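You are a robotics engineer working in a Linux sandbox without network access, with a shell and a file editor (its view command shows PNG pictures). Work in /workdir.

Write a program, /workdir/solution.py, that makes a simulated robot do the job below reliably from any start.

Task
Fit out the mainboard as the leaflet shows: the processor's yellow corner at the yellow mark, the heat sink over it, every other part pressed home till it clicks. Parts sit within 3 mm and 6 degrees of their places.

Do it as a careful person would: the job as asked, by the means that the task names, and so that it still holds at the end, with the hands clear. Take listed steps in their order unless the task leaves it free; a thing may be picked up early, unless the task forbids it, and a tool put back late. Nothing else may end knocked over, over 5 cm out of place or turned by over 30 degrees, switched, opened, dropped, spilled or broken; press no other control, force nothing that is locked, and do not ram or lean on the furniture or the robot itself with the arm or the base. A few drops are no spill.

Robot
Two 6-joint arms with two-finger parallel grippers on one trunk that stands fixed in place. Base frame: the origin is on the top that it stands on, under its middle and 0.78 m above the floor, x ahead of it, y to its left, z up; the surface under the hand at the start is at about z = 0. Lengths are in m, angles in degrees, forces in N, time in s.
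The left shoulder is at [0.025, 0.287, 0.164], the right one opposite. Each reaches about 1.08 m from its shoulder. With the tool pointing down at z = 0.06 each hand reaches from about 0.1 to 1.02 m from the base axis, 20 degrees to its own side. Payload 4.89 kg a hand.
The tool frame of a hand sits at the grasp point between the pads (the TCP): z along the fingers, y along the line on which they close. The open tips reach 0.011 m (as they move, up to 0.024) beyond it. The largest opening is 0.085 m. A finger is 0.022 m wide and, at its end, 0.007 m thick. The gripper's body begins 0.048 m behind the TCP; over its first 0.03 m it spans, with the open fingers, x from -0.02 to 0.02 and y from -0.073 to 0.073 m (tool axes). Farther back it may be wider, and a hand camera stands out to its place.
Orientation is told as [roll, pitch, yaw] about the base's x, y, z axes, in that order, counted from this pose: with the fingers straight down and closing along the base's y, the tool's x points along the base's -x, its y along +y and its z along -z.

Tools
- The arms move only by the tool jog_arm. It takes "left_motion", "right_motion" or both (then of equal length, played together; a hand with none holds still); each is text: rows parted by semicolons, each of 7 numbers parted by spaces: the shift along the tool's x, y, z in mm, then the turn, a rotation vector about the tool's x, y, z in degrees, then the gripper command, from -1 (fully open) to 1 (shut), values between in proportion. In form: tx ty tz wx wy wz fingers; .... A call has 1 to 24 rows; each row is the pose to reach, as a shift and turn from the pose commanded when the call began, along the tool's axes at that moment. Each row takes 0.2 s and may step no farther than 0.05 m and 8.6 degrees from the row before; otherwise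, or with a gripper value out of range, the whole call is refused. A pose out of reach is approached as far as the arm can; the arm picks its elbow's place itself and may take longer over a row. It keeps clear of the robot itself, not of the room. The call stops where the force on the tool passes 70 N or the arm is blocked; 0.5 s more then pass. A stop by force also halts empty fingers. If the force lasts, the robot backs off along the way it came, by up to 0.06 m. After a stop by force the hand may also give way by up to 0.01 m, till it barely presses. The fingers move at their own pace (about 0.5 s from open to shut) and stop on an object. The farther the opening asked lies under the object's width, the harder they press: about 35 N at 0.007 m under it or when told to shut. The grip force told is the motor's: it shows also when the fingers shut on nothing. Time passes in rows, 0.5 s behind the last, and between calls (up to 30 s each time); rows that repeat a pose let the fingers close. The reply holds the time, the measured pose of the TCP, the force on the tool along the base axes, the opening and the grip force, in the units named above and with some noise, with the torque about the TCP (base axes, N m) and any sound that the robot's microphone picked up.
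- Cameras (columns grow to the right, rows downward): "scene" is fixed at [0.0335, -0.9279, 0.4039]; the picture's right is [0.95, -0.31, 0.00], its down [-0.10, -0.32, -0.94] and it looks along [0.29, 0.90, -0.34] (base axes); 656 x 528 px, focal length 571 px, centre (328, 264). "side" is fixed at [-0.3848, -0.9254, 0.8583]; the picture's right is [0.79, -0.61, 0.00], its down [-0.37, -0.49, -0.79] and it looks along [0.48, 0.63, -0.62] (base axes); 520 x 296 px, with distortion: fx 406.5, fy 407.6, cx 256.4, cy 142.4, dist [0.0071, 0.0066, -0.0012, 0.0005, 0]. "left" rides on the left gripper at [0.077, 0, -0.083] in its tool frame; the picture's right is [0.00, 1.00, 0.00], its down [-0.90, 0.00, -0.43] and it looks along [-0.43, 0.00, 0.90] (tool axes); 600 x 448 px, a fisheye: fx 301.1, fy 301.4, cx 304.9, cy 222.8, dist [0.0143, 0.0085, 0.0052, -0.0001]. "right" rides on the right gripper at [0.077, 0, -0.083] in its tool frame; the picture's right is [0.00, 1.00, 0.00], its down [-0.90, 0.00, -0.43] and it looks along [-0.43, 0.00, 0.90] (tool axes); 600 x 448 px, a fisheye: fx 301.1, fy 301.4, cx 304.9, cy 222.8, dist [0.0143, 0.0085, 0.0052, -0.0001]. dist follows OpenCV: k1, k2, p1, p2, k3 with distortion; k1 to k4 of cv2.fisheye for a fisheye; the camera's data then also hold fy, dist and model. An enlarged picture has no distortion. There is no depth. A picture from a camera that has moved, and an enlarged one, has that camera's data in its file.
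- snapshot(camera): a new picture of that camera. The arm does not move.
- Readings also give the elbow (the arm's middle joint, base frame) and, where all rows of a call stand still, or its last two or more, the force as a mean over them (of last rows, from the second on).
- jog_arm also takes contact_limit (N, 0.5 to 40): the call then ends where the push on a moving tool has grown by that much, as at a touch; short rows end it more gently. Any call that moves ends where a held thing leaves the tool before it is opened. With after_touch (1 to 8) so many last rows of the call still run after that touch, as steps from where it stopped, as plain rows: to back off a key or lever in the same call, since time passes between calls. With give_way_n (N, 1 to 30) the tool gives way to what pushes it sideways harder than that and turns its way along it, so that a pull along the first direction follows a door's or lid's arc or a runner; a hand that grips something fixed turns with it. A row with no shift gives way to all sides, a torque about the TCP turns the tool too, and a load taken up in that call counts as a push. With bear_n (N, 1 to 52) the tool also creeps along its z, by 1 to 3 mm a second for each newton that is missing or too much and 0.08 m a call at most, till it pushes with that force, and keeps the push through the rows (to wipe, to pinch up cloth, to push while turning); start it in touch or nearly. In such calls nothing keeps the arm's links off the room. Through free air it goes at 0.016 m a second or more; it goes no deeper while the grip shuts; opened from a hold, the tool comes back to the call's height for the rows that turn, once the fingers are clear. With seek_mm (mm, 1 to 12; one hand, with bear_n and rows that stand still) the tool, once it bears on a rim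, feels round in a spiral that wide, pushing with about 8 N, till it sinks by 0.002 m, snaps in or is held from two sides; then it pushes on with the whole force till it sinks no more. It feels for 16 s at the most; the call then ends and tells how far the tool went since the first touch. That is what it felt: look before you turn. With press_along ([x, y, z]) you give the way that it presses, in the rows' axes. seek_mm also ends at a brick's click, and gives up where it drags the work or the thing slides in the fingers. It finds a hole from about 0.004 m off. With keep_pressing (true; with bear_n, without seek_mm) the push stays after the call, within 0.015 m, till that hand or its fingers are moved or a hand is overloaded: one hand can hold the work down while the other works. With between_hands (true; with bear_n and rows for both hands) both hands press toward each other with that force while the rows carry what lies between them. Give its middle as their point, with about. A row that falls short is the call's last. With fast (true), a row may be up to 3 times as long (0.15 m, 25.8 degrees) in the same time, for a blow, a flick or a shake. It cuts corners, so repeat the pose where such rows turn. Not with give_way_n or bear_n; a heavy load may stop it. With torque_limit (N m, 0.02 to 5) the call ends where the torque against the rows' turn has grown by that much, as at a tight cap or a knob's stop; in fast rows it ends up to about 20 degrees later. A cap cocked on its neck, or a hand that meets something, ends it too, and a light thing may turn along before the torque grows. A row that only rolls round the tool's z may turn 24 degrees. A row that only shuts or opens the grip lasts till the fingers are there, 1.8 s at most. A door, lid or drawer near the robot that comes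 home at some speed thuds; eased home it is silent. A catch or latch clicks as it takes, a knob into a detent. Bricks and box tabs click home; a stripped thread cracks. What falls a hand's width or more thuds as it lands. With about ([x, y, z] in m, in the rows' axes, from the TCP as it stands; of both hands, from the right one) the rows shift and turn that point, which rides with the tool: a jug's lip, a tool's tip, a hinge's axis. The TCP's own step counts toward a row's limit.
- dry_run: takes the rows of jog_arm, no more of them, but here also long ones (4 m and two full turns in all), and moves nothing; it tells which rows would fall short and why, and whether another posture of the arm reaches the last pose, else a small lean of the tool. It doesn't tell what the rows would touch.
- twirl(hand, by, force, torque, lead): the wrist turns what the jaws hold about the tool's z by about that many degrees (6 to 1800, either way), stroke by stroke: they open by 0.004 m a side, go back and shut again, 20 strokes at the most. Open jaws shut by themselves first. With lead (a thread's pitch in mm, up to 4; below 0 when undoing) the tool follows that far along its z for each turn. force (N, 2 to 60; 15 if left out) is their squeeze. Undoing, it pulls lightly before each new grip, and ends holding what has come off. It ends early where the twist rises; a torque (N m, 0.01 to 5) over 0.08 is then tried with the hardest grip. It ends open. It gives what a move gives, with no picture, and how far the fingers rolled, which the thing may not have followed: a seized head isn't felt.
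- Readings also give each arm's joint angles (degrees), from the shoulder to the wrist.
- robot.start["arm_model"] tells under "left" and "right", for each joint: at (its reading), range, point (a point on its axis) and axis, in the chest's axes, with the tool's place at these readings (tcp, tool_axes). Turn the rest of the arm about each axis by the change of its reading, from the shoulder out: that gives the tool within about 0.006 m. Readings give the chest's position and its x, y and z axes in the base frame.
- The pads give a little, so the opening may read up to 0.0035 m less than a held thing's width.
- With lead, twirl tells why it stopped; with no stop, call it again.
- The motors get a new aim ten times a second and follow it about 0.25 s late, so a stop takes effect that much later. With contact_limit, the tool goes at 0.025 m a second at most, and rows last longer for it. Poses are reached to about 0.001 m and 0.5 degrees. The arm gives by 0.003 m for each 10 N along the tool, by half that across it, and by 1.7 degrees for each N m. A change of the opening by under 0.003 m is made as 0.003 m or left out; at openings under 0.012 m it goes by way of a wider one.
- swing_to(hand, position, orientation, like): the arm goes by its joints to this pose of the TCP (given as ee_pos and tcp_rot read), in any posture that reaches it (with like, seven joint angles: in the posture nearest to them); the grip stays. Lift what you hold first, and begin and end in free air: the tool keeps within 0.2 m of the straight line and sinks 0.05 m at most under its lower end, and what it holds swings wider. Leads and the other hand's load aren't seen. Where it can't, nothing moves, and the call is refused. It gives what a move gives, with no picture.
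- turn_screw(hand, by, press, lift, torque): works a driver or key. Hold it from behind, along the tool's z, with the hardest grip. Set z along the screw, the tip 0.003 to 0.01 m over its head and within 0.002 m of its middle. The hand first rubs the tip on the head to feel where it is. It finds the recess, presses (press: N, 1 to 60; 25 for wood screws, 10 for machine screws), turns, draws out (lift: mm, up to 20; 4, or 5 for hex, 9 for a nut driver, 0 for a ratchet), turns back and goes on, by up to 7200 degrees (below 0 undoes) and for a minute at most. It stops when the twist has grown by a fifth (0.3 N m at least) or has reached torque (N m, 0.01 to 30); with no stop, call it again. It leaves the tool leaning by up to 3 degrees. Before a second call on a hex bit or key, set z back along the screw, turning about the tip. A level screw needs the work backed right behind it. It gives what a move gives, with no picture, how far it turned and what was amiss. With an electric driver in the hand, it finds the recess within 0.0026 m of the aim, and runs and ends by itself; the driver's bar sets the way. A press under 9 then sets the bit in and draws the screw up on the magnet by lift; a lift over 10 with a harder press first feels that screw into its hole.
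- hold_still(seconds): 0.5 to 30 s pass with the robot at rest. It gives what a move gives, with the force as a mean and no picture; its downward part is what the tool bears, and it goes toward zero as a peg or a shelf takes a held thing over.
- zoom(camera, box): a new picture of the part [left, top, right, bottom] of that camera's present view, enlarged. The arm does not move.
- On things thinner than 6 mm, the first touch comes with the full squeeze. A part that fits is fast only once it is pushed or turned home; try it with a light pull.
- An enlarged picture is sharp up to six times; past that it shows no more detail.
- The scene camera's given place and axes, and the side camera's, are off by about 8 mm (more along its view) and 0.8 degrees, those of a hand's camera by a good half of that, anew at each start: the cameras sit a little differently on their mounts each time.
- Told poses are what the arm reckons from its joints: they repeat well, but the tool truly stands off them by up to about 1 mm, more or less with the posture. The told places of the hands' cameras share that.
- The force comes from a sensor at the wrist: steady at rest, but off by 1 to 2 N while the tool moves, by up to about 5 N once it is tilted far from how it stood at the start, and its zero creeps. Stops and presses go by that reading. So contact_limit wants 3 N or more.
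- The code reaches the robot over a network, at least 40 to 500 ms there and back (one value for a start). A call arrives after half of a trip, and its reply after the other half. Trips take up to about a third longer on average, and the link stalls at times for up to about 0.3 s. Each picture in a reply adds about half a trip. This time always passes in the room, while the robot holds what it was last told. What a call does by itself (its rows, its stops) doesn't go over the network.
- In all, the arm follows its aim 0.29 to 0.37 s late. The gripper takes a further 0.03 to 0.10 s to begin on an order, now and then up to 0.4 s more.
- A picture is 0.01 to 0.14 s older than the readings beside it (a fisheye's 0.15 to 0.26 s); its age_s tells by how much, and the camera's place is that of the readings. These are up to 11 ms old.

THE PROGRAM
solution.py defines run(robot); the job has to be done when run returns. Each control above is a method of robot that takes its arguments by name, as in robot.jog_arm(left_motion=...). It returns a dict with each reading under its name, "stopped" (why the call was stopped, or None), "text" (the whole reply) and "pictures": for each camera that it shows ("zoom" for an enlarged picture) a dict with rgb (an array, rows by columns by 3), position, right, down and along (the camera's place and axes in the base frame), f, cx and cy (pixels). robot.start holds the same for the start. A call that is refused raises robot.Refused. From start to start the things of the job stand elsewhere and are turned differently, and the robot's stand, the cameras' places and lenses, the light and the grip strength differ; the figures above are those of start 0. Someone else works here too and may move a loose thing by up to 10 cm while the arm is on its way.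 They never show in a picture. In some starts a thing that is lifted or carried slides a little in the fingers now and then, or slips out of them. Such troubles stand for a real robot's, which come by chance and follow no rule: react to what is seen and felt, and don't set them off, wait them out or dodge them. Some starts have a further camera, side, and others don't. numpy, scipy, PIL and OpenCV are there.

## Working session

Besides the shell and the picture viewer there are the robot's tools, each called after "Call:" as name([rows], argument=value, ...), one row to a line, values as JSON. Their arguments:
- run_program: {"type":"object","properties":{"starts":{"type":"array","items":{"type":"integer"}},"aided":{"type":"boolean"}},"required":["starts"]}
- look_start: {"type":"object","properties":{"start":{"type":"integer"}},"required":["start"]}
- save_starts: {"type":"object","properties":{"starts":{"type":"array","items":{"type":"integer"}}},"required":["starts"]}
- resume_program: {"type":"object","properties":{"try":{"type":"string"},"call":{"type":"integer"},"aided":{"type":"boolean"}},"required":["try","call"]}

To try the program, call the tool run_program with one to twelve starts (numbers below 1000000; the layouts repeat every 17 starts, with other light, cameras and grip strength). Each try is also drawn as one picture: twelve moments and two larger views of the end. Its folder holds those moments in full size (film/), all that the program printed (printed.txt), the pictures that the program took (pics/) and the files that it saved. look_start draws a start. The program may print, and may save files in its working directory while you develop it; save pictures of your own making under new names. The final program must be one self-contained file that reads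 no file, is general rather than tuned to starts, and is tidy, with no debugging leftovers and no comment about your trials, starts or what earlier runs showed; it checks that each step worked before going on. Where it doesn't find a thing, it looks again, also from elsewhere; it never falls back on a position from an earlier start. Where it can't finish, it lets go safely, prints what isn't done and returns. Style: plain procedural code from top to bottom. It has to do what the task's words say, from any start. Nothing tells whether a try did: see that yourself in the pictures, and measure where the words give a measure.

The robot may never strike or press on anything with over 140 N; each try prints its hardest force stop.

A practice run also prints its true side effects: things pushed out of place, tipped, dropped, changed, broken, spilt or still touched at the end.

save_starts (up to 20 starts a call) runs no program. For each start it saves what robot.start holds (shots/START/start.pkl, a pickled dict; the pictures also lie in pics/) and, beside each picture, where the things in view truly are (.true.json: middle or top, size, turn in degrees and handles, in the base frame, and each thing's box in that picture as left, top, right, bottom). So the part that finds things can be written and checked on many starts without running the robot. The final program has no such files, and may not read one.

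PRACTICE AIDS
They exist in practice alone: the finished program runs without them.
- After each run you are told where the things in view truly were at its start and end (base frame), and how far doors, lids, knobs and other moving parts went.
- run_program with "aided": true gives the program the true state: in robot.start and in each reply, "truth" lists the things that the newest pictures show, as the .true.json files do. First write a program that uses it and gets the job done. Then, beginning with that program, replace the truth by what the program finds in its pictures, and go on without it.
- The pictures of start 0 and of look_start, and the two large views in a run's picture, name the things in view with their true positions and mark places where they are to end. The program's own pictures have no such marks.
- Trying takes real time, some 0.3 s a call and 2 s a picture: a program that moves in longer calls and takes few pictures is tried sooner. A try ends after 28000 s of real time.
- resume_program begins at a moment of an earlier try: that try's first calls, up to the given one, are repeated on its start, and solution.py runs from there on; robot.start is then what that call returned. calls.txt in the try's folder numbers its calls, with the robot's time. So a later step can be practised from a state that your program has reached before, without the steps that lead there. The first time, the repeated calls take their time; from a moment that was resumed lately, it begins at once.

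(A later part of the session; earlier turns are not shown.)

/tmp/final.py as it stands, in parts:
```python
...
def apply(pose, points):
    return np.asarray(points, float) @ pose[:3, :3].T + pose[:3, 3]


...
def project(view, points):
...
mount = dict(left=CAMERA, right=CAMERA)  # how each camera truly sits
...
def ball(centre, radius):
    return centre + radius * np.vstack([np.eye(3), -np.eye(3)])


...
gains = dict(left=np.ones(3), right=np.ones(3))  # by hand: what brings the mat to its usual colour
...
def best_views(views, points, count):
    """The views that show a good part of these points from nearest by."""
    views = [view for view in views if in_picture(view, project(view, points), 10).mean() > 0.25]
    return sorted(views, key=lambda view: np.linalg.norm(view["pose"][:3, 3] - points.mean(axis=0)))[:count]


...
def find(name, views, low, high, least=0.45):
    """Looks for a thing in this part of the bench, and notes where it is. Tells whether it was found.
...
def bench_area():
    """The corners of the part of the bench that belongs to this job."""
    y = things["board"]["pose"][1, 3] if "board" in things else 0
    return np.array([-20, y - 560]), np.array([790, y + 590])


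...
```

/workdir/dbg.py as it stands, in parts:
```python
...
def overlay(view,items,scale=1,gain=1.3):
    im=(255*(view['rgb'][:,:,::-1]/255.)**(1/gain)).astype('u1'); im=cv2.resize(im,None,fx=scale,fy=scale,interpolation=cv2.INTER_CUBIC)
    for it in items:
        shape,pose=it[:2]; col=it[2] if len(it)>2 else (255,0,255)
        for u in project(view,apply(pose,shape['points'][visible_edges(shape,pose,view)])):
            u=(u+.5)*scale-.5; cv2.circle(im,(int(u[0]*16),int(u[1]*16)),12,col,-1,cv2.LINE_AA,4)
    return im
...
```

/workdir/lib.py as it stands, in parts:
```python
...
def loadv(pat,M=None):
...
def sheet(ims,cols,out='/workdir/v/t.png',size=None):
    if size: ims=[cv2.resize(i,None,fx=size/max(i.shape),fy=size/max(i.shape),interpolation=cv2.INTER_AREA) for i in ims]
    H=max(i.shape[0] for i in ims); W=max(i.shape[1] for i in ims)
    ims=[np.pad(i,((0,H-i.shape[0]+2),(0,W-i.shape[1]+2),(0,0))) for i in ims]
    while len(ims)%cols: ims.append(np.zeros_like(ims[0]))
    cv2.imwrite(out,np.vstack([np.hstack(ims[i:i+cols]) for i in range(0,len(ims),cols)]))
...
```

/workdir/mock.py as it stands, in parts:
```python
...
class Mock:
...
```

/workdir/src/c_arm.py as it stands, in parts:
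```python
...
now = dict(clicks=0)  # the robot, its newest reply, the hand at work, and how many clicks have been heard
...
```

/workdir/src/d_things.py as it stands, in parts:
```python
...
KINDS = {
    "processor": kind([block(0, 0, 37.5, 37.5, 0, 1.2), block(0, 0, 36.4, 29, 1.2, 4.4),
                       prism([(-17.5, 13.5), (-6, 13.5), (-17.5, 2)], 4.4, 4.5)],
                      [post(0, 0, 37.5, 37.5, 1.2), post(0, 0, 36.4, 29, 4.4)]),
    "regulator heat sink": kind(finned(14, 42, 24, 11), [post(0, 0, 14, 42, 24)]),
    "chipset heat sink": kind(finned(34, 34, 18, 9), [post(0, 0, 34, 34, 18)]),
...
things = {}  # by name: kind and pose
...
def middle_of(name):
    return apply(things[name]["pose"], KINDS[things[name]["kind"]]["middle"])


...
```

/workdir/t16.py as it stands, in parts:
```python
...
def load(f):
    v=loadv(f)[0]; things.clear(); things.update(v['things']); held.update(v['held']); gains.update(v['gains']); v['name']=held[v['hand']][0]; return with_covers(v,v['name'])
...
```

```bash
cd /workdir && sed -n 1,306p src/h_find.py; sed -n 355,380p src/h_find.py
```

```text
# ---------------------------------------------------------------- finding things

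MAT = np.array([92.0, 130, 166])
PALETTE = [("mat", MAT), ("mat", (45, 68, 92)),
           ("black", (35, 37, 41)), ("black", (55, 57, 60)), ("grey", (96, 101, 107)),
           ("pale", (145, 152, 156)), ("pale", (195, 212, 226)), ("cream", (180, 178, 158)),
           ("orange", (225, 118, 42)), ("orange", (130, 65, 22)), ("yellow", (200, 165, 60)), ("yellow", (70, 54, 16)),
           ("blue", (18, 42, 90)), ("blue", (55, 95, 165)), ("blue", (65, 82, 165)), ("blue", (50, 62, 101)),
           ("red", (150, 62, 58)), ("red", (66, 40, 42)), ("green", (40, 94, 64)), ("green", (88, 123, 99))]
TINTS = ["unseen", *dict(PALETTE)]
UPRIGHT, ON_SIDE, ON_END, UPSIDE_DOWN, LEANING = np.eye(4), turn(EY, 90), turn(EX, 90), turn(EY, 180), turn(EY, 25)


def numbers_of(tints):
    return [TINTS.index(tint) for tint in tints.split()]


def look(tints, body, attitudes=(UPRIGHT,), more="", rim=False, swing=180, marks=(), least=0.45):
    """How a thing stands out: the tints and the shape of its outline, how it may lie, and its other tints.

    With rim, the first piece is a plain border on which other things may lie. swing is how far it may be turned.
    marks are pieces, with their tints, that tell which way round it is. least is the score it needs in a close look.
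    """
    shape = make_shape(body, max(1.2, np.ptp(np.vstack(body), axis=0).max() / 30))
    return dict(tints=numbers_of(tints), all_tints=numbers_of(tints + " " + more), shape=shape, attitudes=attitudes,
                rim=rim, swing=swing, marks=marks, least=least)


def pieces_of(kind_name, count):
    return KINDS[kind_name]["shape"]["pieces"][:count]


ANY_FACE = (UPRIGHT, ON_SIDE, ON_END, UPSIDE_DOWN)
# In the order in which they are looked for: what has been found no longer misleads the search for the rest.
LOOKS = {
    "board": look("cream green blue black pale grey", [box(-162, 92, -138, 154, 0, 8), box(-150, 80, -114, 130, 8, 12)],
                  more="yellow", rim=True, marks=[(box(-150, 80, -114, 130, 11, 12), "green")]),
    "leaflet": look("cream pale grey green", pieces_of("leaflet", 2), more="black blue red orange yellow",
                    rim=True, swing=60),
    "round heat sink": look("pale black orange grey cream", [block(0, 0, 96, 96, 0, 3), block(0, 0, 56, 56, 27, 32)],
                            more="yellow", rim=True),
    "blue card": look("blue", pieces_of("blue card", 2)[1:], (ON_SIDE, inverse(ON_SIDE)), "pale"),
    "yellow card": look("yellow", pieces_of("yellow card", 2), (ON_SIDE, inverse(ON_SIDE)), "pale cream"),
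    "tray": look("grey", pieces_of("tray", 1)),
    "rack": look("pale grey red black", pieces_of("rack", 1), rim=True),
    "holder": look("pale grey", pieces_of("holder", 1)),
    "memory stick": look("red", [block(10, 0, 113, 5.2, 9, 35.6)], (ON_END, inverse(ON_END)), "black green pale",
                         marks=[(block(0, 0, 133, 1.3, 0, 4), "yellow"), (pieces_of("memory stick", 2)[1], "pale")]),
    "fan": look("black grey blue pale", pieces_of("fan", 1), (UPRIGHT, ON_SIDE)),
    "chipset heat sink": look("yellow", [block(0, 0, 34, 34, 0, 18)], ANY_FACE, "black"),
    "regulator heat sink": look("blue", [block(0, 0, 14, 42, 0, 24)], ANY_FACE, "black"),
    "processor": look("pale green yellow", pieces_of("processor", 2), (UPRIGHT, LEANING), "black",
                      marks=[(pieces_of("processor", 3)[2], "yellow orange")]),
    "push pin": look("orange", [cone(7, 7, 10, 24, sides=12), cone(5.5, 5.5, 0, 10, sides=12)],
                     (ON_SIDE, UPSIDE_DOWN), "pale"),
    "coin cell": look("pale", [cone(10, 10, 0, 3.2, sides=12)], (UPRIGHT, LEANING), "black",
                      marks=[(cone(1, 1, 3.1, 3.2), "black grey"), (cone(1, 1, 0, 0.1), "pale")], least=0.62),
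    "beeper": look("black", [cone(7, 7, 0, 12, sides=12), cone(2.4, 2.4, -5.5, 0, sides=8)],
                   (ON_SIDE, UPSIDE_DOWN), "pale"),
}
FIXTURES = ("board", "tray", "rack", "holder")
gains = dict(left=np.ones(3), right=np.ones(3))  # by hand: what brings the mat to its usual colour
handled, dropped = set(), set()  # the names of the parts that have been in a hand, and that have left it unawares
PITCH = 2.0


def steady_attitudes(name):
    """How a part can be laid on the bench."""
    if "card" in name:
        return [inverse(ON_SIDE) @ turn(EZ, -KINDS[name]["slope"]), ON_SIDE]
    return [attitude for attitude in LOOKS[things[name]["kind"]]["attitudes"]
            if attitude[2, 2] > -0.5 and attitude is not LEANING]


def level_attitude(pose):
    """How a part would lie on the bare bench: on the face that is lowest in this pose."""
    faces = (UPRIGHT, UPSIDE_DOWN, ON_SIDE, inverse(ON_SIDE), ON_END, inverse(ON_END))
    return max(faces, key=lambda attitude: attitude[2, :3] @ pose[2, :3])


def is_upright(name):
    return level_attitude(things[name]["pose"]) is UPRIGHT


def is_thin(name):
    return KINDS[NAMES[name]]["size"][2] < 5


def set_gains(hand, views):
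    colours = np.vstack([view["rgb"][::8, ::8].reshape(-1, 3) for view in views]).astype(float)
    red, green, blue = colours.T
    gains[hand] = MAT / np.median(colours[(blue > 1.4 * red) & (green > 1.2 * red) & (green > 50)], axis=0)


def hue_space(rgb):
    red, green, blue = np.moveaxis(np.log(np.asarray(rgb, np.float32) + 15), -1, 0)
    return np.stack([red - green, blue - green, 0.33 * green], axis=-1)


def tints_of(view):
    """The tint of each pixel; none where the robot hides the bench."""
    if "tints" not in view:
        hues = hue_space(cv2.GaussianBlur(view["rgb"], (0, 0), 0.8) * gains[view["hand"]])
        nearest = cKDTree(hue_space([rgb for _, rgb in PALETTE])).query(hues)[1]
        view["tints"] = np.array([TINTS.index(tint) for tint, _ in PALETTE], np.uint8)[nearest]
        size, eye = view["tints"].shape[::-1], view["pose"][:3, 3]
        ways = rays(view, level_grid((4, 4), size, 0, 8)[..., :2])
        own = np.vstack([view["arms"], FOOT, carried(view["tool"], finger_solids(view["opening"], view["opening"]))])
        blocked = behind(own, eye + ways.reshape(-1, 3) * eye[2] / np.maximum(-ways.reshape(-1, 3)[:, 2:], 0.2), eye)
        view["tints"][cv2.resize(blocked.reshape(ways.shape[:2]).astype(np.float32), size) > 0.1] = 0
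    return view["tints"]


def unexplained(view, name):
    """The view's tints without those of the other known things. A part that has been handled may lie on the board."""
    tints = tints_of(view).copy()
    for other, thing in things.items():
        seen = LOOKS[thing["kind"]]
        skipped = other == name or in_hand(other) or other == "board" and name in handled
        for number, piece in enumerate([] if skipped else seen["shape"]["pieces"]):
            area = silhouette(view, thing["pose"], piece)
            if area.any():
                area = cv2.dilate(area, np.ones((5, 5))) > 0
                own = [n for n in seen["all_tints"] if n < TINTS.index("orange") or number > 0 or not seen["rim"]]
                tints[area & np.isin(tints, own)] = TINTS.index("mat" if thing["kind"] in FIXTURES else "unseen")
    return tints


def outline_view(view, name):
    """The view with only the outline of what has this thing's tints."""
    tints = unexplained(view, name)
    slit = 2 * int(1.6 * view["f"] / view["pose"][2, 3]) + 1
    marked = np.isin(tints, LOOKS[things[name]["kind"]]["tints"]).astype(np.float32)
    marked = cv2.morphologyEx(marked, cv2.MORPH_CLOSE, cv2.getStructuringElement(cv2.MORPH_ELLIPSE, (slit, slit)))
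    marked[tints == 0] = np.nan
    return dict(view, outline=marked, edges=4 * cv2.GaussianBlur(marked, (7, 7), 1.5)[..., None])


def resting(form, attitude):
    """The pose in which a shape lies on the bench in this attitude, with its middle over the origin."""
    corners = apply(attitude, form["corners"])
    low, high = corners.min(axis=0), corners.max(axis=0)
    return shift(*-(low + high)[:2] / 2, -low[2]) @ attitude


def from_above(outlines, grid):
    """For each point of a level grid, from -1 to 1: how far these views agree that it is inside their outlines."""
    seen = []
    for view in outlines:
        pixels = project(view, grid)
        seen.append(np.where(in_picture(view, pixels), sample(view["outline"], pixels), np.nan))
    return (np.nansum(2 * np.array(seen) - 1, axis=0) / (np.isfinite(seen).sum(axis=0) + 0.3)).astype(np.float32)


def board_middle(views):
    """Roughly where the board is, by its green; None if there is too little of that."""
    grid = level_grid(*bench_area(), 12, 5)
    green = [dict(view, outline=np.where(tints_of(view), tints_of(view) == TINTS.index("green"), np.float32("nan")))
             for view in views]
    share = cv2.blur(np.maximum(from_above(green, grid), 0), (49, 49), borderType=cv2.BORDER_CONSTANT)
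    DEBUG("note", "green", share.max())
    return grid[share > 0.9 * share.max()].mean(axis=0) if share.max() > 0.08 else None


def likely_poses(kind_name, outlines, low, high, floor):
    """For the few places at this height where the thing's outline best covers its tints: the poses to try there."""
    grid = level_grid(low, high, floor + 10, PITCH)
    plan = from_above(outlines, grid)
    form, radius = LOOKS[kind_name]["shape"], KINDS[kind_name]["radius"]
    half, rim = int(radius / PITCH) + 8, 2 * int(np.clip(radius / 10, 2, 6)) + 1
    poses, responses, turns = [], [], np.array(HANDLING.get(kind_name, {}).get("turns", [UPRIGHT]))
    swing, stride = LOOKS[kind_name]["swing"], 30 if radius < 28 else 15 if radius < 60 else 7.5
    for attitude in LOOKS[kind_name]["attitudes"]:
        for yaw in np.arange(-swing, swing, stride):
            pose = turn(EZ, yaw) @ resting(form, attitude)
            if all(np.abs(pose @ turns - other)[:, :3, :3].max(axis=(1, 2)).min() > 0.01 for other in poses):
                inside = np.zeros((2 * half + 1, 2 * half + 1), np.float32)
                corners = (apply(pose, form["corners"])[:, :2] / PITCH + half) * 16
                cv2.fillConvexPoly(inside, cv2.convexHull(corners.astype(np.int32)), 1, shift=4)
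                around = cv2.dilate(inside, np.ones((rim, rim))) - inside
                poses.append(pose)
                responses.append(cv2.filter2D(plan, -1, inside / inside.sum() - around / around.sum(),
                                              borderType=cv2.BORDER_CONSTANT).astype(np.float16).ravel())
    responses, spots, places = np.array(responses), grid.reshape(-1, 3)[:, :2], []
    while len(places) < 3 and responses.max() > 0.25:
        near = np.flatnonzero(np.linalg.norm(spots - spots[responses.max(axis=0).argmax()], axis=1) < 0.6 * radius + 5)
        values, best = responses[:, near].max(axis=1), near[responses[:, near].argmax(axis=1)]
        places.append([shift(*spots[best[n]], floor) @ poses[n] for n in np.argsort(-values)[:12]
                       if values[n] > 0.75 * values.max()])
        responses[:, near] = 0
    return places


def likelihood(name, pose):
    """How well a loose part may be in this pose: not sunk into the bench or a plate, in a thing or in the air."""
    form, others = KINDS[NAMES[name]], np.vstack([ROOM[:1], on_bench([name])])
    own, plates = carried(pose, form["solids"]), [solids_of(other)[:1] for other in FIXTURES if other in things]
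    core = carried(pose @ shift(*form["middle"]), solid(0, 0, 0, 0, 0, 0))
    return (np.interp(gap(own, np.vstack([ROOM[:1]] + plates), 1), (-10, -2), (0.67, 1))
            * np.interp(gap(core, others, 1), (-2, 0), (0.5, 1)) * np.interp(gap(own, others, 12), (3, 12), (1, 0.6)))


def raised(name, pose):
    """The pose lifted till a loose part is no longer inside a fixture or a fitted part."""
    below = np.vstack([ROOM[:1]] + [solids_of(other) for other in (*FIXTURES, *fitted) if other in things])
    while NAMES[name] in HANDLING and gap(carried(pose, KINDS[NAMES[name]]["solids"]), below, 1) < -0.3:
        pose = shift(z=0.5) @ pose
    return pose


def best_views(views, points, count):
    """The views that show a good part of these points from nearest by."""
    views = [view for view in views if in_picture(view, project(view, points), 10).mean() > 0.25]
    return sorted(views, key=lambda view: np.linalg.norm(view["pose"][:3, 3] - points.mean(axis=0)))[:count]


def silhouette(view, pose, piece):
    """The pixels that a convex piece covers."""
    area, corners = np.zeros(view["rgb"].shape[:2], np.uint8), apply(pose, piece)
    corners = corners[apply(inverse(view["pose"]), corners)[:, 2] > 20]
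    if len(corners) > 2:
        cv2.fillConvexPoly(area, cv2.convexHull(project(view, corners).round().astype(np.int32)), 1)
    return area


def filled(kind_name, pose, outlines, enough=1.0):
    """The share of a thing's silhouette that shows its tints; no view counts for more than enough."""
    form, shares, weights = LOOKS[kind_name]["shape"], [], []
    for view in outlines:
        inside = np.concatenate([view["outline"][silhouette(view, pose, piece) > 0] for piece in form["pieces"]])
        shown = 1.05 - behind(view["covers"], apply(pose, form["points"][::4]), view["pose"][:3, 3]).mean()
        shares.append(min(enough, np.nansum(inside) / (max(np.isfinite(inside).sum(), 0.4 * len(inside)) + 1)))
        weights.append(shown * np.isfinite(inside).sum() + 1)
    return np.average(shares, weights=weights)


def marks_shown(kind_name, pose, views):
    """How many of a thing's marks these views show in their places. A flat mark that faces down doesn't count."""
    shown = 0.0
    for piece, tints in LOOKS[kind_name]["marks"]:
        if np.ptp(piece[:, 2]) > 0.5 or (piece[0, 2] - KINDS[kind_name]["middle"][2]) * pose[2, 2] > 0:
            inside = np.concatenate([tints_of(view)[silhouette(view, pose, piece) > 0] for view in views])
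            shown += min(1.0, 2 * np.isin(inside, numbers_of(tints)).sum() / (len(inside) + 1))
    return shown


def try_pose(name, pose, views, outlines, level=True, rough=True):
    """Fits the thing from this pose on: if that is rough, first by its outline; then by all its edges.

    With level, it keeps its height and doesn't tilt. Gives a score and the pose.
    """
    kind_name = things[name]["kind"]
    form, size = LOOKS[kind_name]["shape"], max(1.0, KINDS[kind_name]["radius"] / 45)
    centre, count = apply(pose, KINDS[kind_name]["middle"]), 5 if size < 2 else 10
    views, outlines = (best_views(some, apply(pose, form["points"]), count) for some in (views, outlines))
    if not views:
        return 0.0, pose
    free = np.array([1, 1, not level, not level, not level, 1])
    pose, covered = fit_edges(form, pose, outlines, rough * free * [4, 4, 2, 5, 5, 10],
                              (6 * size, 4 * size, 3 * size, 2 * size, 2) if rough else (2,), shift(*centre))
    grain = max(0.5, 1.2 * np.linalg.norm(views[-1]["pose"][:3, 3] - centre) / views[-1]["f"])
    pose, score = fit_edges(KINDS[kind_name]["shape"], pose, views, free * [1, 1, 1, 2, 2, 2], (1.5 * size, 1.2, grain),
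                            shift(*centre))
    likely = (1 if level else 0.9) * (likelihood(name, pose) if kind_name in HANDLING else 1)
    score += 0.5 * covered + 0.2 * marks_shown(kind_name, pose, views)
    return score * filled(kind_name, pose, outlines, 0.45) / 0.45 * likely, pose


def usual_poses(kind_name):
    """The poses of a part in those of its stands that no other part takes."""
    fixture, places = HANDLING.get(kind_name, {}).get("stands", (None, []))
    if fixture not in things:
        return []
    taken = [middle_of(other) for other in things if things[other]["kind"] == kind_name]
    return [pose for pose in things[fixture]["pose"] @ np.array(places)
            if np.linalg.norm(apply(pose, KINDS[kind_name]["middle"]) - taken, axis=1).min() > 8]


def levelled(kind_name, pose):
    """The pose tipped about the thing's middle till the face that is lowest lies level."""
    middle, up = apply(pose, KINDS[kind_name]["middle"]), pose[:3, :3] @ level_attitude(pose)[2, :3]
    return shift(*middle) @ turn(np.cross(up, EZ), angle_between(up, EZ)) @ shift(*-middle) @ pose


def tipped(kind_name, pose):
    """The pose tipped about the thing's middle, toward all sides."""
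    middle = apply(pose, KINDS[kind_name]["middle"])
    return [shift(*middle) @ turn(spin[:3, 0], tilt) @ shift(*-middle) @ pose
            for spin in SPINS[::3] for tilt in (20, 45)]


def flipped(kind_name, pose):
    """The poses in which the thing has much the same outline, but is the other way round."""
    middle = LOOKS[kind_name]["shape"]["pieces"][0].mean(axis=0)
    return [pose @ shift(*middle) @ turn(axis, 180) @ shift(*-middle) for axis in (EX, EY, EZ)]


def in_sight_lines(kind_name, pose, views):
    """The pose shifted a little to and from the cameras, so that it still fits one picture at a time."""
    middle = apply(pose, KINDS[kind_name]["middle"])
    return [shift(*by * unit(view["pose"][:3, 3] - middle)) @ pose
            for view in best_views(views, ball(middle, 5), 2) for by in (-4, -2, 2, 4)]


        changed |= silhouette(view, things[name]["pose"], KINDS[NAMES[name]]["shape"]["corners"])
    tints_of(view)[(changed == 0) & (tints_of(view) > 0)] = TINTS.index("mat")
    DEBUG("change", view, before, changed)


def changes_since(firsts):
    """Takes these pictures again, to look at what has changed."""
    views = []
    for first in sorted(firsts, key=lambda view: view["hand"] != now["hand"]):
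        for view in look_from(first["hand"], first["tool"], first["subject"]):
            mark_changes(view, first)
            views.append(view)
    return views


def bench_area():
    """The corners of the part of the bench that belongs to this job."""
    y = things["board"]["pose"][1, 3] if "board" in things else 0
    return np.array([-20, y - 560]), np.array([790, y + 590])


COUNTS = {kind_name: max(1, [step[0] for step in JOB].count(kind_name)) for kind_name in LOOKS}
NAMES = {kind_name + f" {n + 1}" * (count > 1): kind_name for kind_name, count in COUNTS.items() for n in range(count)}
```

```bash
cd /workdir && cat > /tmp/r4.py <<'E'
exec(open('/workdir/lib.py').read())
d='runs/042_start121'
st=pickle.load(open(d+'/state00.pk','rb')); things.update(st['things']); mount.update(st['mount']); gains.update(st['gains'])
vs=loadv(d+'/*_sur.pkl')
exec(open('/workdir/mock.py').read(),globals()); m=Mock(pickle.load(open(f'/workdir/shots/2/start.pkl','rb'))); now.update(robot=m,reply=m.start,hand=None)
for n in things: print(n,middle_of(n).round(0))
T=things.pop('beeper')['pose']
def DEBUG(tag,*a):
    if tag=='find':
        for s,p in sorted(a[1],key=lambda t:-t[0])[:30]: print(round(s,2),apply(p,KINDS['beeper']['middle']).round(0),end='; ')
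find('beeper',vs,*bench_area())
ims=[]
for P in (middle_of('beeper'),np.array([528,-127,7.])):
    for v in best_views(vs,ball(P,10),3):
        u=project(v,P[None])[0].astype(int); im=np.pad(overlay(v,[(KINDS['beeper']['shape'],T)]),((60,60),(60,60),(0,0)))[u[1]:u[1]+120,u[0]:u[0]+120]; ims.append(cv2.resize(im,None,fx=3,fy=3))
sheet(ims,3)
E
python3 /tmp/r4.py
```

```text
board [360.   8.  16.]
leaflet [689.  51. 142.]
round heat sink [ 484. -244.   17.]
blue card [624. 369.   6.]
yellow card [452. 277.  12.]
tray [ 325. -291.    9.]
rack [207. 229.   8.]
holder [451. 321.   8.]
memory stick 1 [197. 268.  26.]
memory stick 2 [203. 242.  26.]
memory stick 3 [209. 215.  26.]
memory stick 4 [215. 189.  26.]
fan [ 642. -230.    8.]
chipset heat sink [ 280. -350.   20.]
regulator heat sink 1 [ 340. -175.   15.]
regulator heat sink 2 [ 422. -327.   15.]
processor [ 279. -221.   17.]
push pin 1 [ 576. -356.    7.]
push pin 2 [ 334. -428.    7.]
push pin 3 [ 240. -137.   19.]
push pin 4 [ 429. -278.    7.]
coin cell [ 279. -280.   16.]
beeper [ 778. -200.   10.]
0.64 [ 527. -126.    4.]; 0.62 [ 527. -126.    4.]; 0.6 [ 527. -126.    7.]; 0.6 [ 527. -126.    7.]; 0.54 [ 525. -126.    9.]; 0.52 [ 526. -126.    7.]; 0.52 [ 522. -127.    5.]; 0.49 [ 522. -128.    7.]; 0.44 [ 524. -127.    7.]; 0.43 [ 524. -129.    7.]; 0.43 [ 524. -130.    7.]; 0.43 [ 524. -130.    7.]; 0.42 [ 523. -128.    3.]; 0.42 [ 522. -129.    7.]; 0.42 [ 525. -127.    6.]; 0.42 [ 525. -128.    2.]; 0.41 [ 524. -129.    7.]; 0.38 [ 525. -126.    2.]; 0.37 [ 525. -127.    7.]; 0.36 [ 525. -128.    7.]; 0.35 [ 526. -129.    1.]; 0.34 [ 525. -127.    8.]; 0.34 [ 527. -126.    7.]; 0.33 [ 527. -124.    4.]; 0.18 [ 381. -291.   17.]; 0.18 [ 381. -329.   19.]; 0.18 [ 381. -293.   24.]; 0.17 [ 379. -366.   18.]; 0.15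 [ 382. -328.   20.]; 0.14 [ 377. -292.   24.]; 
```

View /workdir/v/t.png

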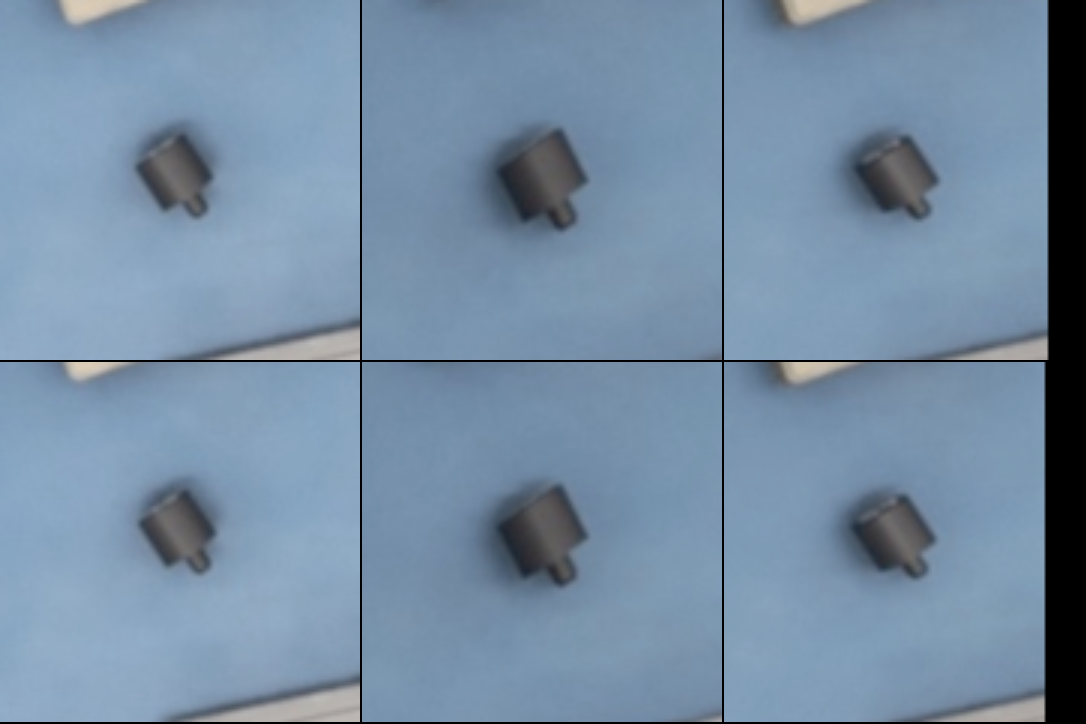

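```bash
cd /workdir && grep -h -A1 "note load" runs/0{36,37,38,39,42}_*/log.txt | grep -B1 -E "_seat_" | grep -v '^--' | cut -c1-120 | paste - - | awk '{print $4, $6, $NF}' | sed -E 's/[0-9]+_seat_//' | sort -k2,2 -k1,1n | tr '\n' ';'; echo; grep -c "comes along" runs/0[2-4]*/log.txt | grep -v ":0"; grep -h "note load" runs/0{36,37,38,39,42}_*/log.txt | awk '{print int($4*2)/2}' | sort -n | uniq -c
```

```text
-0.7 board 0.48;-0.7 board 0.50;-0.6 board 0.63;-0.4 board 0.61;-0.4 board 0.63;-0.3 board 0.65;-0.2 board 0.50;-0.2 board 0.52;-0.2 board 0.56;-0.2 board 0.66;-0.1 board 0.49;-0.1 board 0.54;-0.1 board 0.60;-0.1 board 0.64;-0.1 board 0.65;-0.1 board 0.68;0.0 board 0.37;0.0 board 0.42;0.0 board 0.58;0.0 board 0.64;0.1 board 0.50;0.1 board 0.51;0.1 board 0.53;0.1 board 0.56;0.1 board 0.60;0.1 board 0.61;0.1 board 0.61;0.1 board 0.62;0.2 board 0.52;0.2 board 0.54;0.2 board 0.60;0.2 board 0.62;0.2 board 0.63;0.2 board 0.63;0.2 board 0.63;0.2 board 0.64;0.3 board 0.33;0.3 board 0.40;0.3 board 0.44;0.3 board 0.45;0.3 board 0.46;0.3 board 0.53;0.3 board 0.58;0.3 board 0.61;0.3 board 0.61;0.3 board 0.63;0.3 board 0.64;0.4 board 0.43;0.4 board 0.45;0.4 board 0.47;0.4 board 0.51;0.4 board 0.51;0.4 board 0.52;0.4 board 0.53;0.4 board 0.56;0.4 board 0.57;0.4 board 0.57;0.4 board 0.60;0.4 board 0.62;0.4 board 0.63;0.4 board 0.64;0.4 board 0.64;0.4 board 0.64;0.4 board 0.67;0.5 board 0.42;0.5 board 0.45;0.5 board 0.48;0.5 board 0.53;0.5 board 0.56;0.5 board 0.56;0.5 board 0.57;0.5 board 0.57;0.5 board 0.65;0.6 board 0.41;0.6 board 0.42;0.6 board 0.44;0.6 board 0.49;0.6 board 0.53;0.6 board 0.55;0.6 board 0.57;0.6 board 0.58;0.6 board 0.60;0.6 board 0.63;0.6 board 0.67;0.7 board 0.27;0.7 board 0.39;0.7 board 0.41;0.7 board 0.42;0.7 board 0.48;0.7 board 0.51;0.7 board 0.54;0.7 board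 0.56;0.7 board 0.56;0.7 board 0.57;0.7 board 0.58;0.7 board 0.58;0.7 board 0.59;0.7 board 0.60;0.7 board 0.60;0.7 board 0.61;0.7 board 0.61;0.7 board 0.61;0.7 board 0.62;0.7 board 0.62;0.7 board 0.62;0.8 board 0.40;0.8 board 0.44;0.8 board 0.45;0.8 board 0.48;0.8 board 0.55;0.8 board 0.55;0.8 board 0.56;0.8 board 0.59;0.8 board 0.60;0.8 board 0.60;0.8 board 0.61;0.8 board 0.62;0.8 board 0.62;0.8 board 0.62;0.8 board 0.62;0.8 board 0.64;0.8 board 0.65;0.8 board 0.66;0.9 board 0.24;0.9 board 0.36;0.9 board 0.38;0.9 board 0.43;0.9 board 0.55;0.9 board 0.56;0.9 board 0.56;0.9 board 0.60;0.9 board 0.61;0.9 board 0.61;0.9 board 0.61;0.9 board 0.63;0.9 board 0.63;0.9 board 0.66;0.9 board 0.66;1.0 board 0.33;1.0 board 0.46;1.0 board 0.47;1.0 board 0.52;1.0 board 0.53;1.0 board 0.56;1.0 board 0.57;1.0 board 0.57;1.0 board 0.57;1.0 board 0.57;1.0 board 0.57;1.0 board 0.58;1.0 board 0.62;1.0 board 0.64;1.0 board 0.64;1.0 board 0.64;1.1 board 0.50;1.1 board 0.52;1.1 board 0.55;1.1 board 0.55;1.1 board 0.57;1.1 board 0.59;1.1 board 0.59;1.1 board 0.59;1.1 board 0.60;1.1 board 0.60;1.1 board 0.61;1.1 board 0.62;1.1 board 0.62;1.1 board 0.65;1.2 board 0.34;1.2 board 0.50;1.2 board 0.51;1.2 board 0.51;1.2 board 0.51;1.2 board 0.51;1.2 board 0.56;1.2 board 0.57;1.2 board 0.58;1.2 board 0.59;1.2 board 0.61;1.2 board 0.62;1.2 board 0.62;1.2 board 0.63;1.2 board 0.63;1.2 board 0.63;1.2 board 0.64;1.3 board 0.50;1.3 board 0.51;1.3 board 0.51;1.3 board 0.55;1.3 board 0.56;1.3 board 0.58;1.3 board 0.58;1.3 board 0.59;1.3 board 0.59;1.3 board 0.59;1.3 board 0.62;1.3 board 0.64;1.3 board 0.64;1.4 board 0.35;1.4 board 0.47;1.4 board 0.47;1.4 board 0.48;1.4 board 0.55;1.4 board 0.58;1.4 board 0.60;1.4 holder 0.34;1.4 holder 0.37;1.5 holder 0.60;1.6 holder 0.34;1.6 holder 0.39;1.6 holder 0.44;1.7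 holder 0.39;1.7 holder 0.61;1.8 holder 0.35;2.1 holder 0.00;2.1 holder 0.22;2.1 holder 0.45;2.2 holder 0.39;2.2 holder 0.42;2.9 holder 0.44;1.4 rack 0.39;1.4 rack 0.43;1.4 rack 0.48;1.4 rack 0.55;1.5 rack 0.31;1.5 rack 0.38;1.5 rack 0.39;1.5 rack 0.45;1.5 rack 0.46;1.5 rack 0.52;1.6 rack 0.51;1.7 rack 0.44;1.7 rack 0.50;1.8 rack 0.43;1.9 rack 0.51;1.9 rack 0.52;-1.1 round 0;-0.8 round 0;-0.8 round 0;-0.7 round 0;-0.6 round 0;-0.5 round 0;-0.5 round 0;-0.5 round 0;-0.4 round 0;-0.3 round 0;-0.3 round 0;-0.3 round 0;-0.2 round 0;-0.2 round 0;-0.1 round 0;-0.1 round 0;-0.1 round 0;-0.1 round 0;-0.1 round 0;-0.1 round 0;0.0 round 0;0.0 round 0;0.0 round 0;0.1 round 0;0.1 round 0;0.1 round 0;0.1 round 0;0.1 round 0;0.1 round 0;0.1 round 0;0.2 round 0;0.2 round 0;0.2 round 0;0.2 round 0;0.2 round 0;0.2 round 0;0.3 round 0;0.3 round 0;0.3 round 0;0.3 round 0;0.3 round 0;0.3 round 0;0.3 round 0;0.4 round 0;0.4 round 0;0.4 round 0;0.4 round 0;0.4 round 0;0.4 round 0;0.4 round 0;0.4 round 0;0.4 round 0;0.4 round 0;0.4 round 0;0.4 round 0;0.4 round 0;0.4 round 0;0.5 round 0;0.5 round 0;0.5 round 0;0.5 round 0;0.5 round 0;0.5 round 0;0.6 round 0;0.6 round 0;0.6 round 0;0.6 round 0;0.6 round 0;0.6 round 0;0.6 round 0;0.6 round 0;0.7 round 0;0.7 round 0;0.7 round 0;0.7 round 0;0.7 round 0;0.7 round 0;0.7 round 0;0.7 round 0;0.7 round 0;0.7 round 0;0.8 round 0;0.8 round 0;0.8 round 0;0.8 round 0;0.8 round 0;0.8 round 0;0.8 round 0;0.8 round 0;0.8 round 0;0.9 round 0;0.9 round 0;0.9 round 0;0.9 round 0;0.9 round 0;0.9 round 0;0.9 round 0;1.0 round 0;1.0 round 0;1.1 round 0;1.1 round 0;1.2 round 0;1.2 round 0;1.2 round 0;1.3 round 0;1.4 round 0;-0.3 tray 0.41;-0.2 tray 0.52;0.2 tray 0.40;0.4 tray 0.43;0.5 tray 0.33;0.8 tray 0.45;0.9 tray 0.42;1.4 tray 0.42;1.5 tray 0.35;1.5 tray 0.66;1.7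 tray 0.54;1.7 tray 0.71;
runs/033_start54/log.txt:1
runs/042_start129/log.txt:1
      1 -1
     10 -0.5
    121 0
    132 0.5
     90 1
     23 1.5
      5 2
      1 2.5
```

```bash
cd /workdir && grep -B8 -A6 "comes along" runs/033_start54/log.txt | cut -c1-150; echo; grep -B12 -A12 "comes along" runs/042_start129/log.txt | cut -c1-150; grep -h "note load" runs/03[2-5]_*/log.txt | awk '{print int($4*2)/2}' | sort -n | uniq -c
```

```text
[1773] == PLAN blue card left (1, 70, 0) cost 4.52 to board [-95.  47.  14.   0.   0.   0.] cpu 224
[1779] 173_pre_bluecard moved [-0.1 -0.5 -0.1  0.3 -0.1  0.4] score 0.59
[1784] down [439.6 375.1  30.1] F [-0.5  0.4  0.8] w 16.3  
[1785] shut [439.5 375.1  30. ] F [-0.6 -0.1  0.7] w 1.9  
[1787] lifted [439.4 375.6  54.8] F [-0.4  0.3 -1.8] w 1.9  
[1787] note load 1.7
[1787] 175_seat_holder moved [ 0.2 -0.1  0.1  0.   0.  -0. ] score 0.24
[1792] open [439.4 375.6  30.1] F [0.1 0.  0.1] w 12.0  
[1794] note TROUBLE blue card its stand comes along
[1801] 176_close_bluecard 2 [1.08, 1.08, 1.08] at [443.1 291.4  12.6] up [-0.9   0.45  0.  ] x [0. 0. 1.]
[1801] == PLAN blue card right (1, 60, 0) cost 4.79 to board [-95.  47.  14.   0.   0.   0.] cpu 227
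[1826] 177_pre_bluecard moved [ 0.2  0.2  0.1 -0.  -0.1 -0. ] score 0.69
[1831] down [435.7 377.2  29.4] F [-2.   0.9  2.2] w 16.3  
[1832] shut [435.8 377.3  29.6] F [-2.1  1.   2. ] w 1.9  
[1834] lifted [436.3 377.8  54.8] F [-1.7  0.9  0.1] w 1.9  

[1406] 173_seated_yellowcard moved [-0.1 -0.1 -1.8 -0.2  0.1  0.4] score 0.76
[1406] note offset [ 0.31 -0.75 -0.22 -0.19  0.24  0.04]
[1406] note DONE yellow card
[1419] 174_close_bluecard 2 [0.98, 0.98, 0.98] at [603.7 286.5   9.6] up [-0.36 -0.93  0.02] x [ 0.1  -0.02  1.  ] TRUE- [ 0.3 -0.5 -0.6] tilt 90
[1419] == PLAN blue card left (2, 0, 1) cost 5.65 to None [680. 241.  12. -34. -86. -37.] cpu 193
[1427] 175_pre_bluecard moved [-0.1  0.1 -0.2  0.1  0.1  0.2] score 0.71 TRUE- [ 0.4 -0.6 -0.4] tilt 90
[1431] down [614.4 290.5  31.9] F [0.7 0.9 0.3] w 72.3  
[1432] shut [614.3 290.4  32.2] F [0.4 0.1 0.9] w 58.0  
[1434] lifted [614.1 290.5  56.5] F [ 0.4 -0.5 -1.4] w 58.0  
[1434] note load 2.1
[1434] 177_seat_holder moved [0. 0. 0. 0. 0. 0.] score 0.00
[1440] open [614.5 289.   38.1] F [ 0.1  0.2 -0.1] w 54.3  
[1442] note TROUBLE blue card its stand comes along
[1447] 178_close_bluecard 2 [0.98, 0.98, 0.98] at [605.3 292.8   9. ] up [-0.34 -0.94 -0.01] x [ 0.09 -0.04  1.  ] TRUE- [ 0.7 -0.8 -0. ] tilt 90
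[1454] 179_close_holder 2 [0.82, 0.82, 0.82] at [497.4 282.6   8.2] up [ 0. -0.  1.] x [ 0.99 -0.16 -0.  ]
[1460] 180_close_bluecard 2 [0.97, 0.97, 0.97] at [605.5 292.8   9.6] up [-0.34 -0.94 -0.01] x [ 0.09 -0.04  0.99] TRUE- [ 0.5 -0.8 -0.6] tilt 90
[1460] == PLAN blue card left (2, 0, 0) cost 5.65 to None [680. 241.  12. -34. -86. -37.] cpu 199
[1473] 181_pre_bluecard moved [ 0.3 -0.2  0.   0.   0.1 -0.3] score 0.58 TRUE- [ 0.2 -0.6 -0.6] tilt 90
[1477] down [615.9 295.5  28.7] F [ 1.  -0.2  0.4] w 72.3  
[1478] shut [615.7 295.   29.1] F [0.9 0.2 1.4] w 58.0  
[1480] lifted [615.3 295.2  54.3] F [ 0.8  0.1 -1.8] w 58.0  
[1480] note load 2.1
[1480] 183_seat_holder moved [-0.1 -0.3 -0.  -0.  -0.   0. ] score 0.45
[1486] note slid [ 0.1 -0.  -0.  -0.   0.1 -0. ] 0.55 415
[1486] 184_hand_bluecard moved [-0.3 -0.2 -0.5  0.1 -0.1 -0.1] score 0.58 TRUE- [-0.1 -0.1  0.3] tilt 89 before TRUE- [-0.3 -0.4 -0.2] tilt 89
      5 -0.5
     76 0
     97 0.5
     48 1
      7 1.5
      2 2
```

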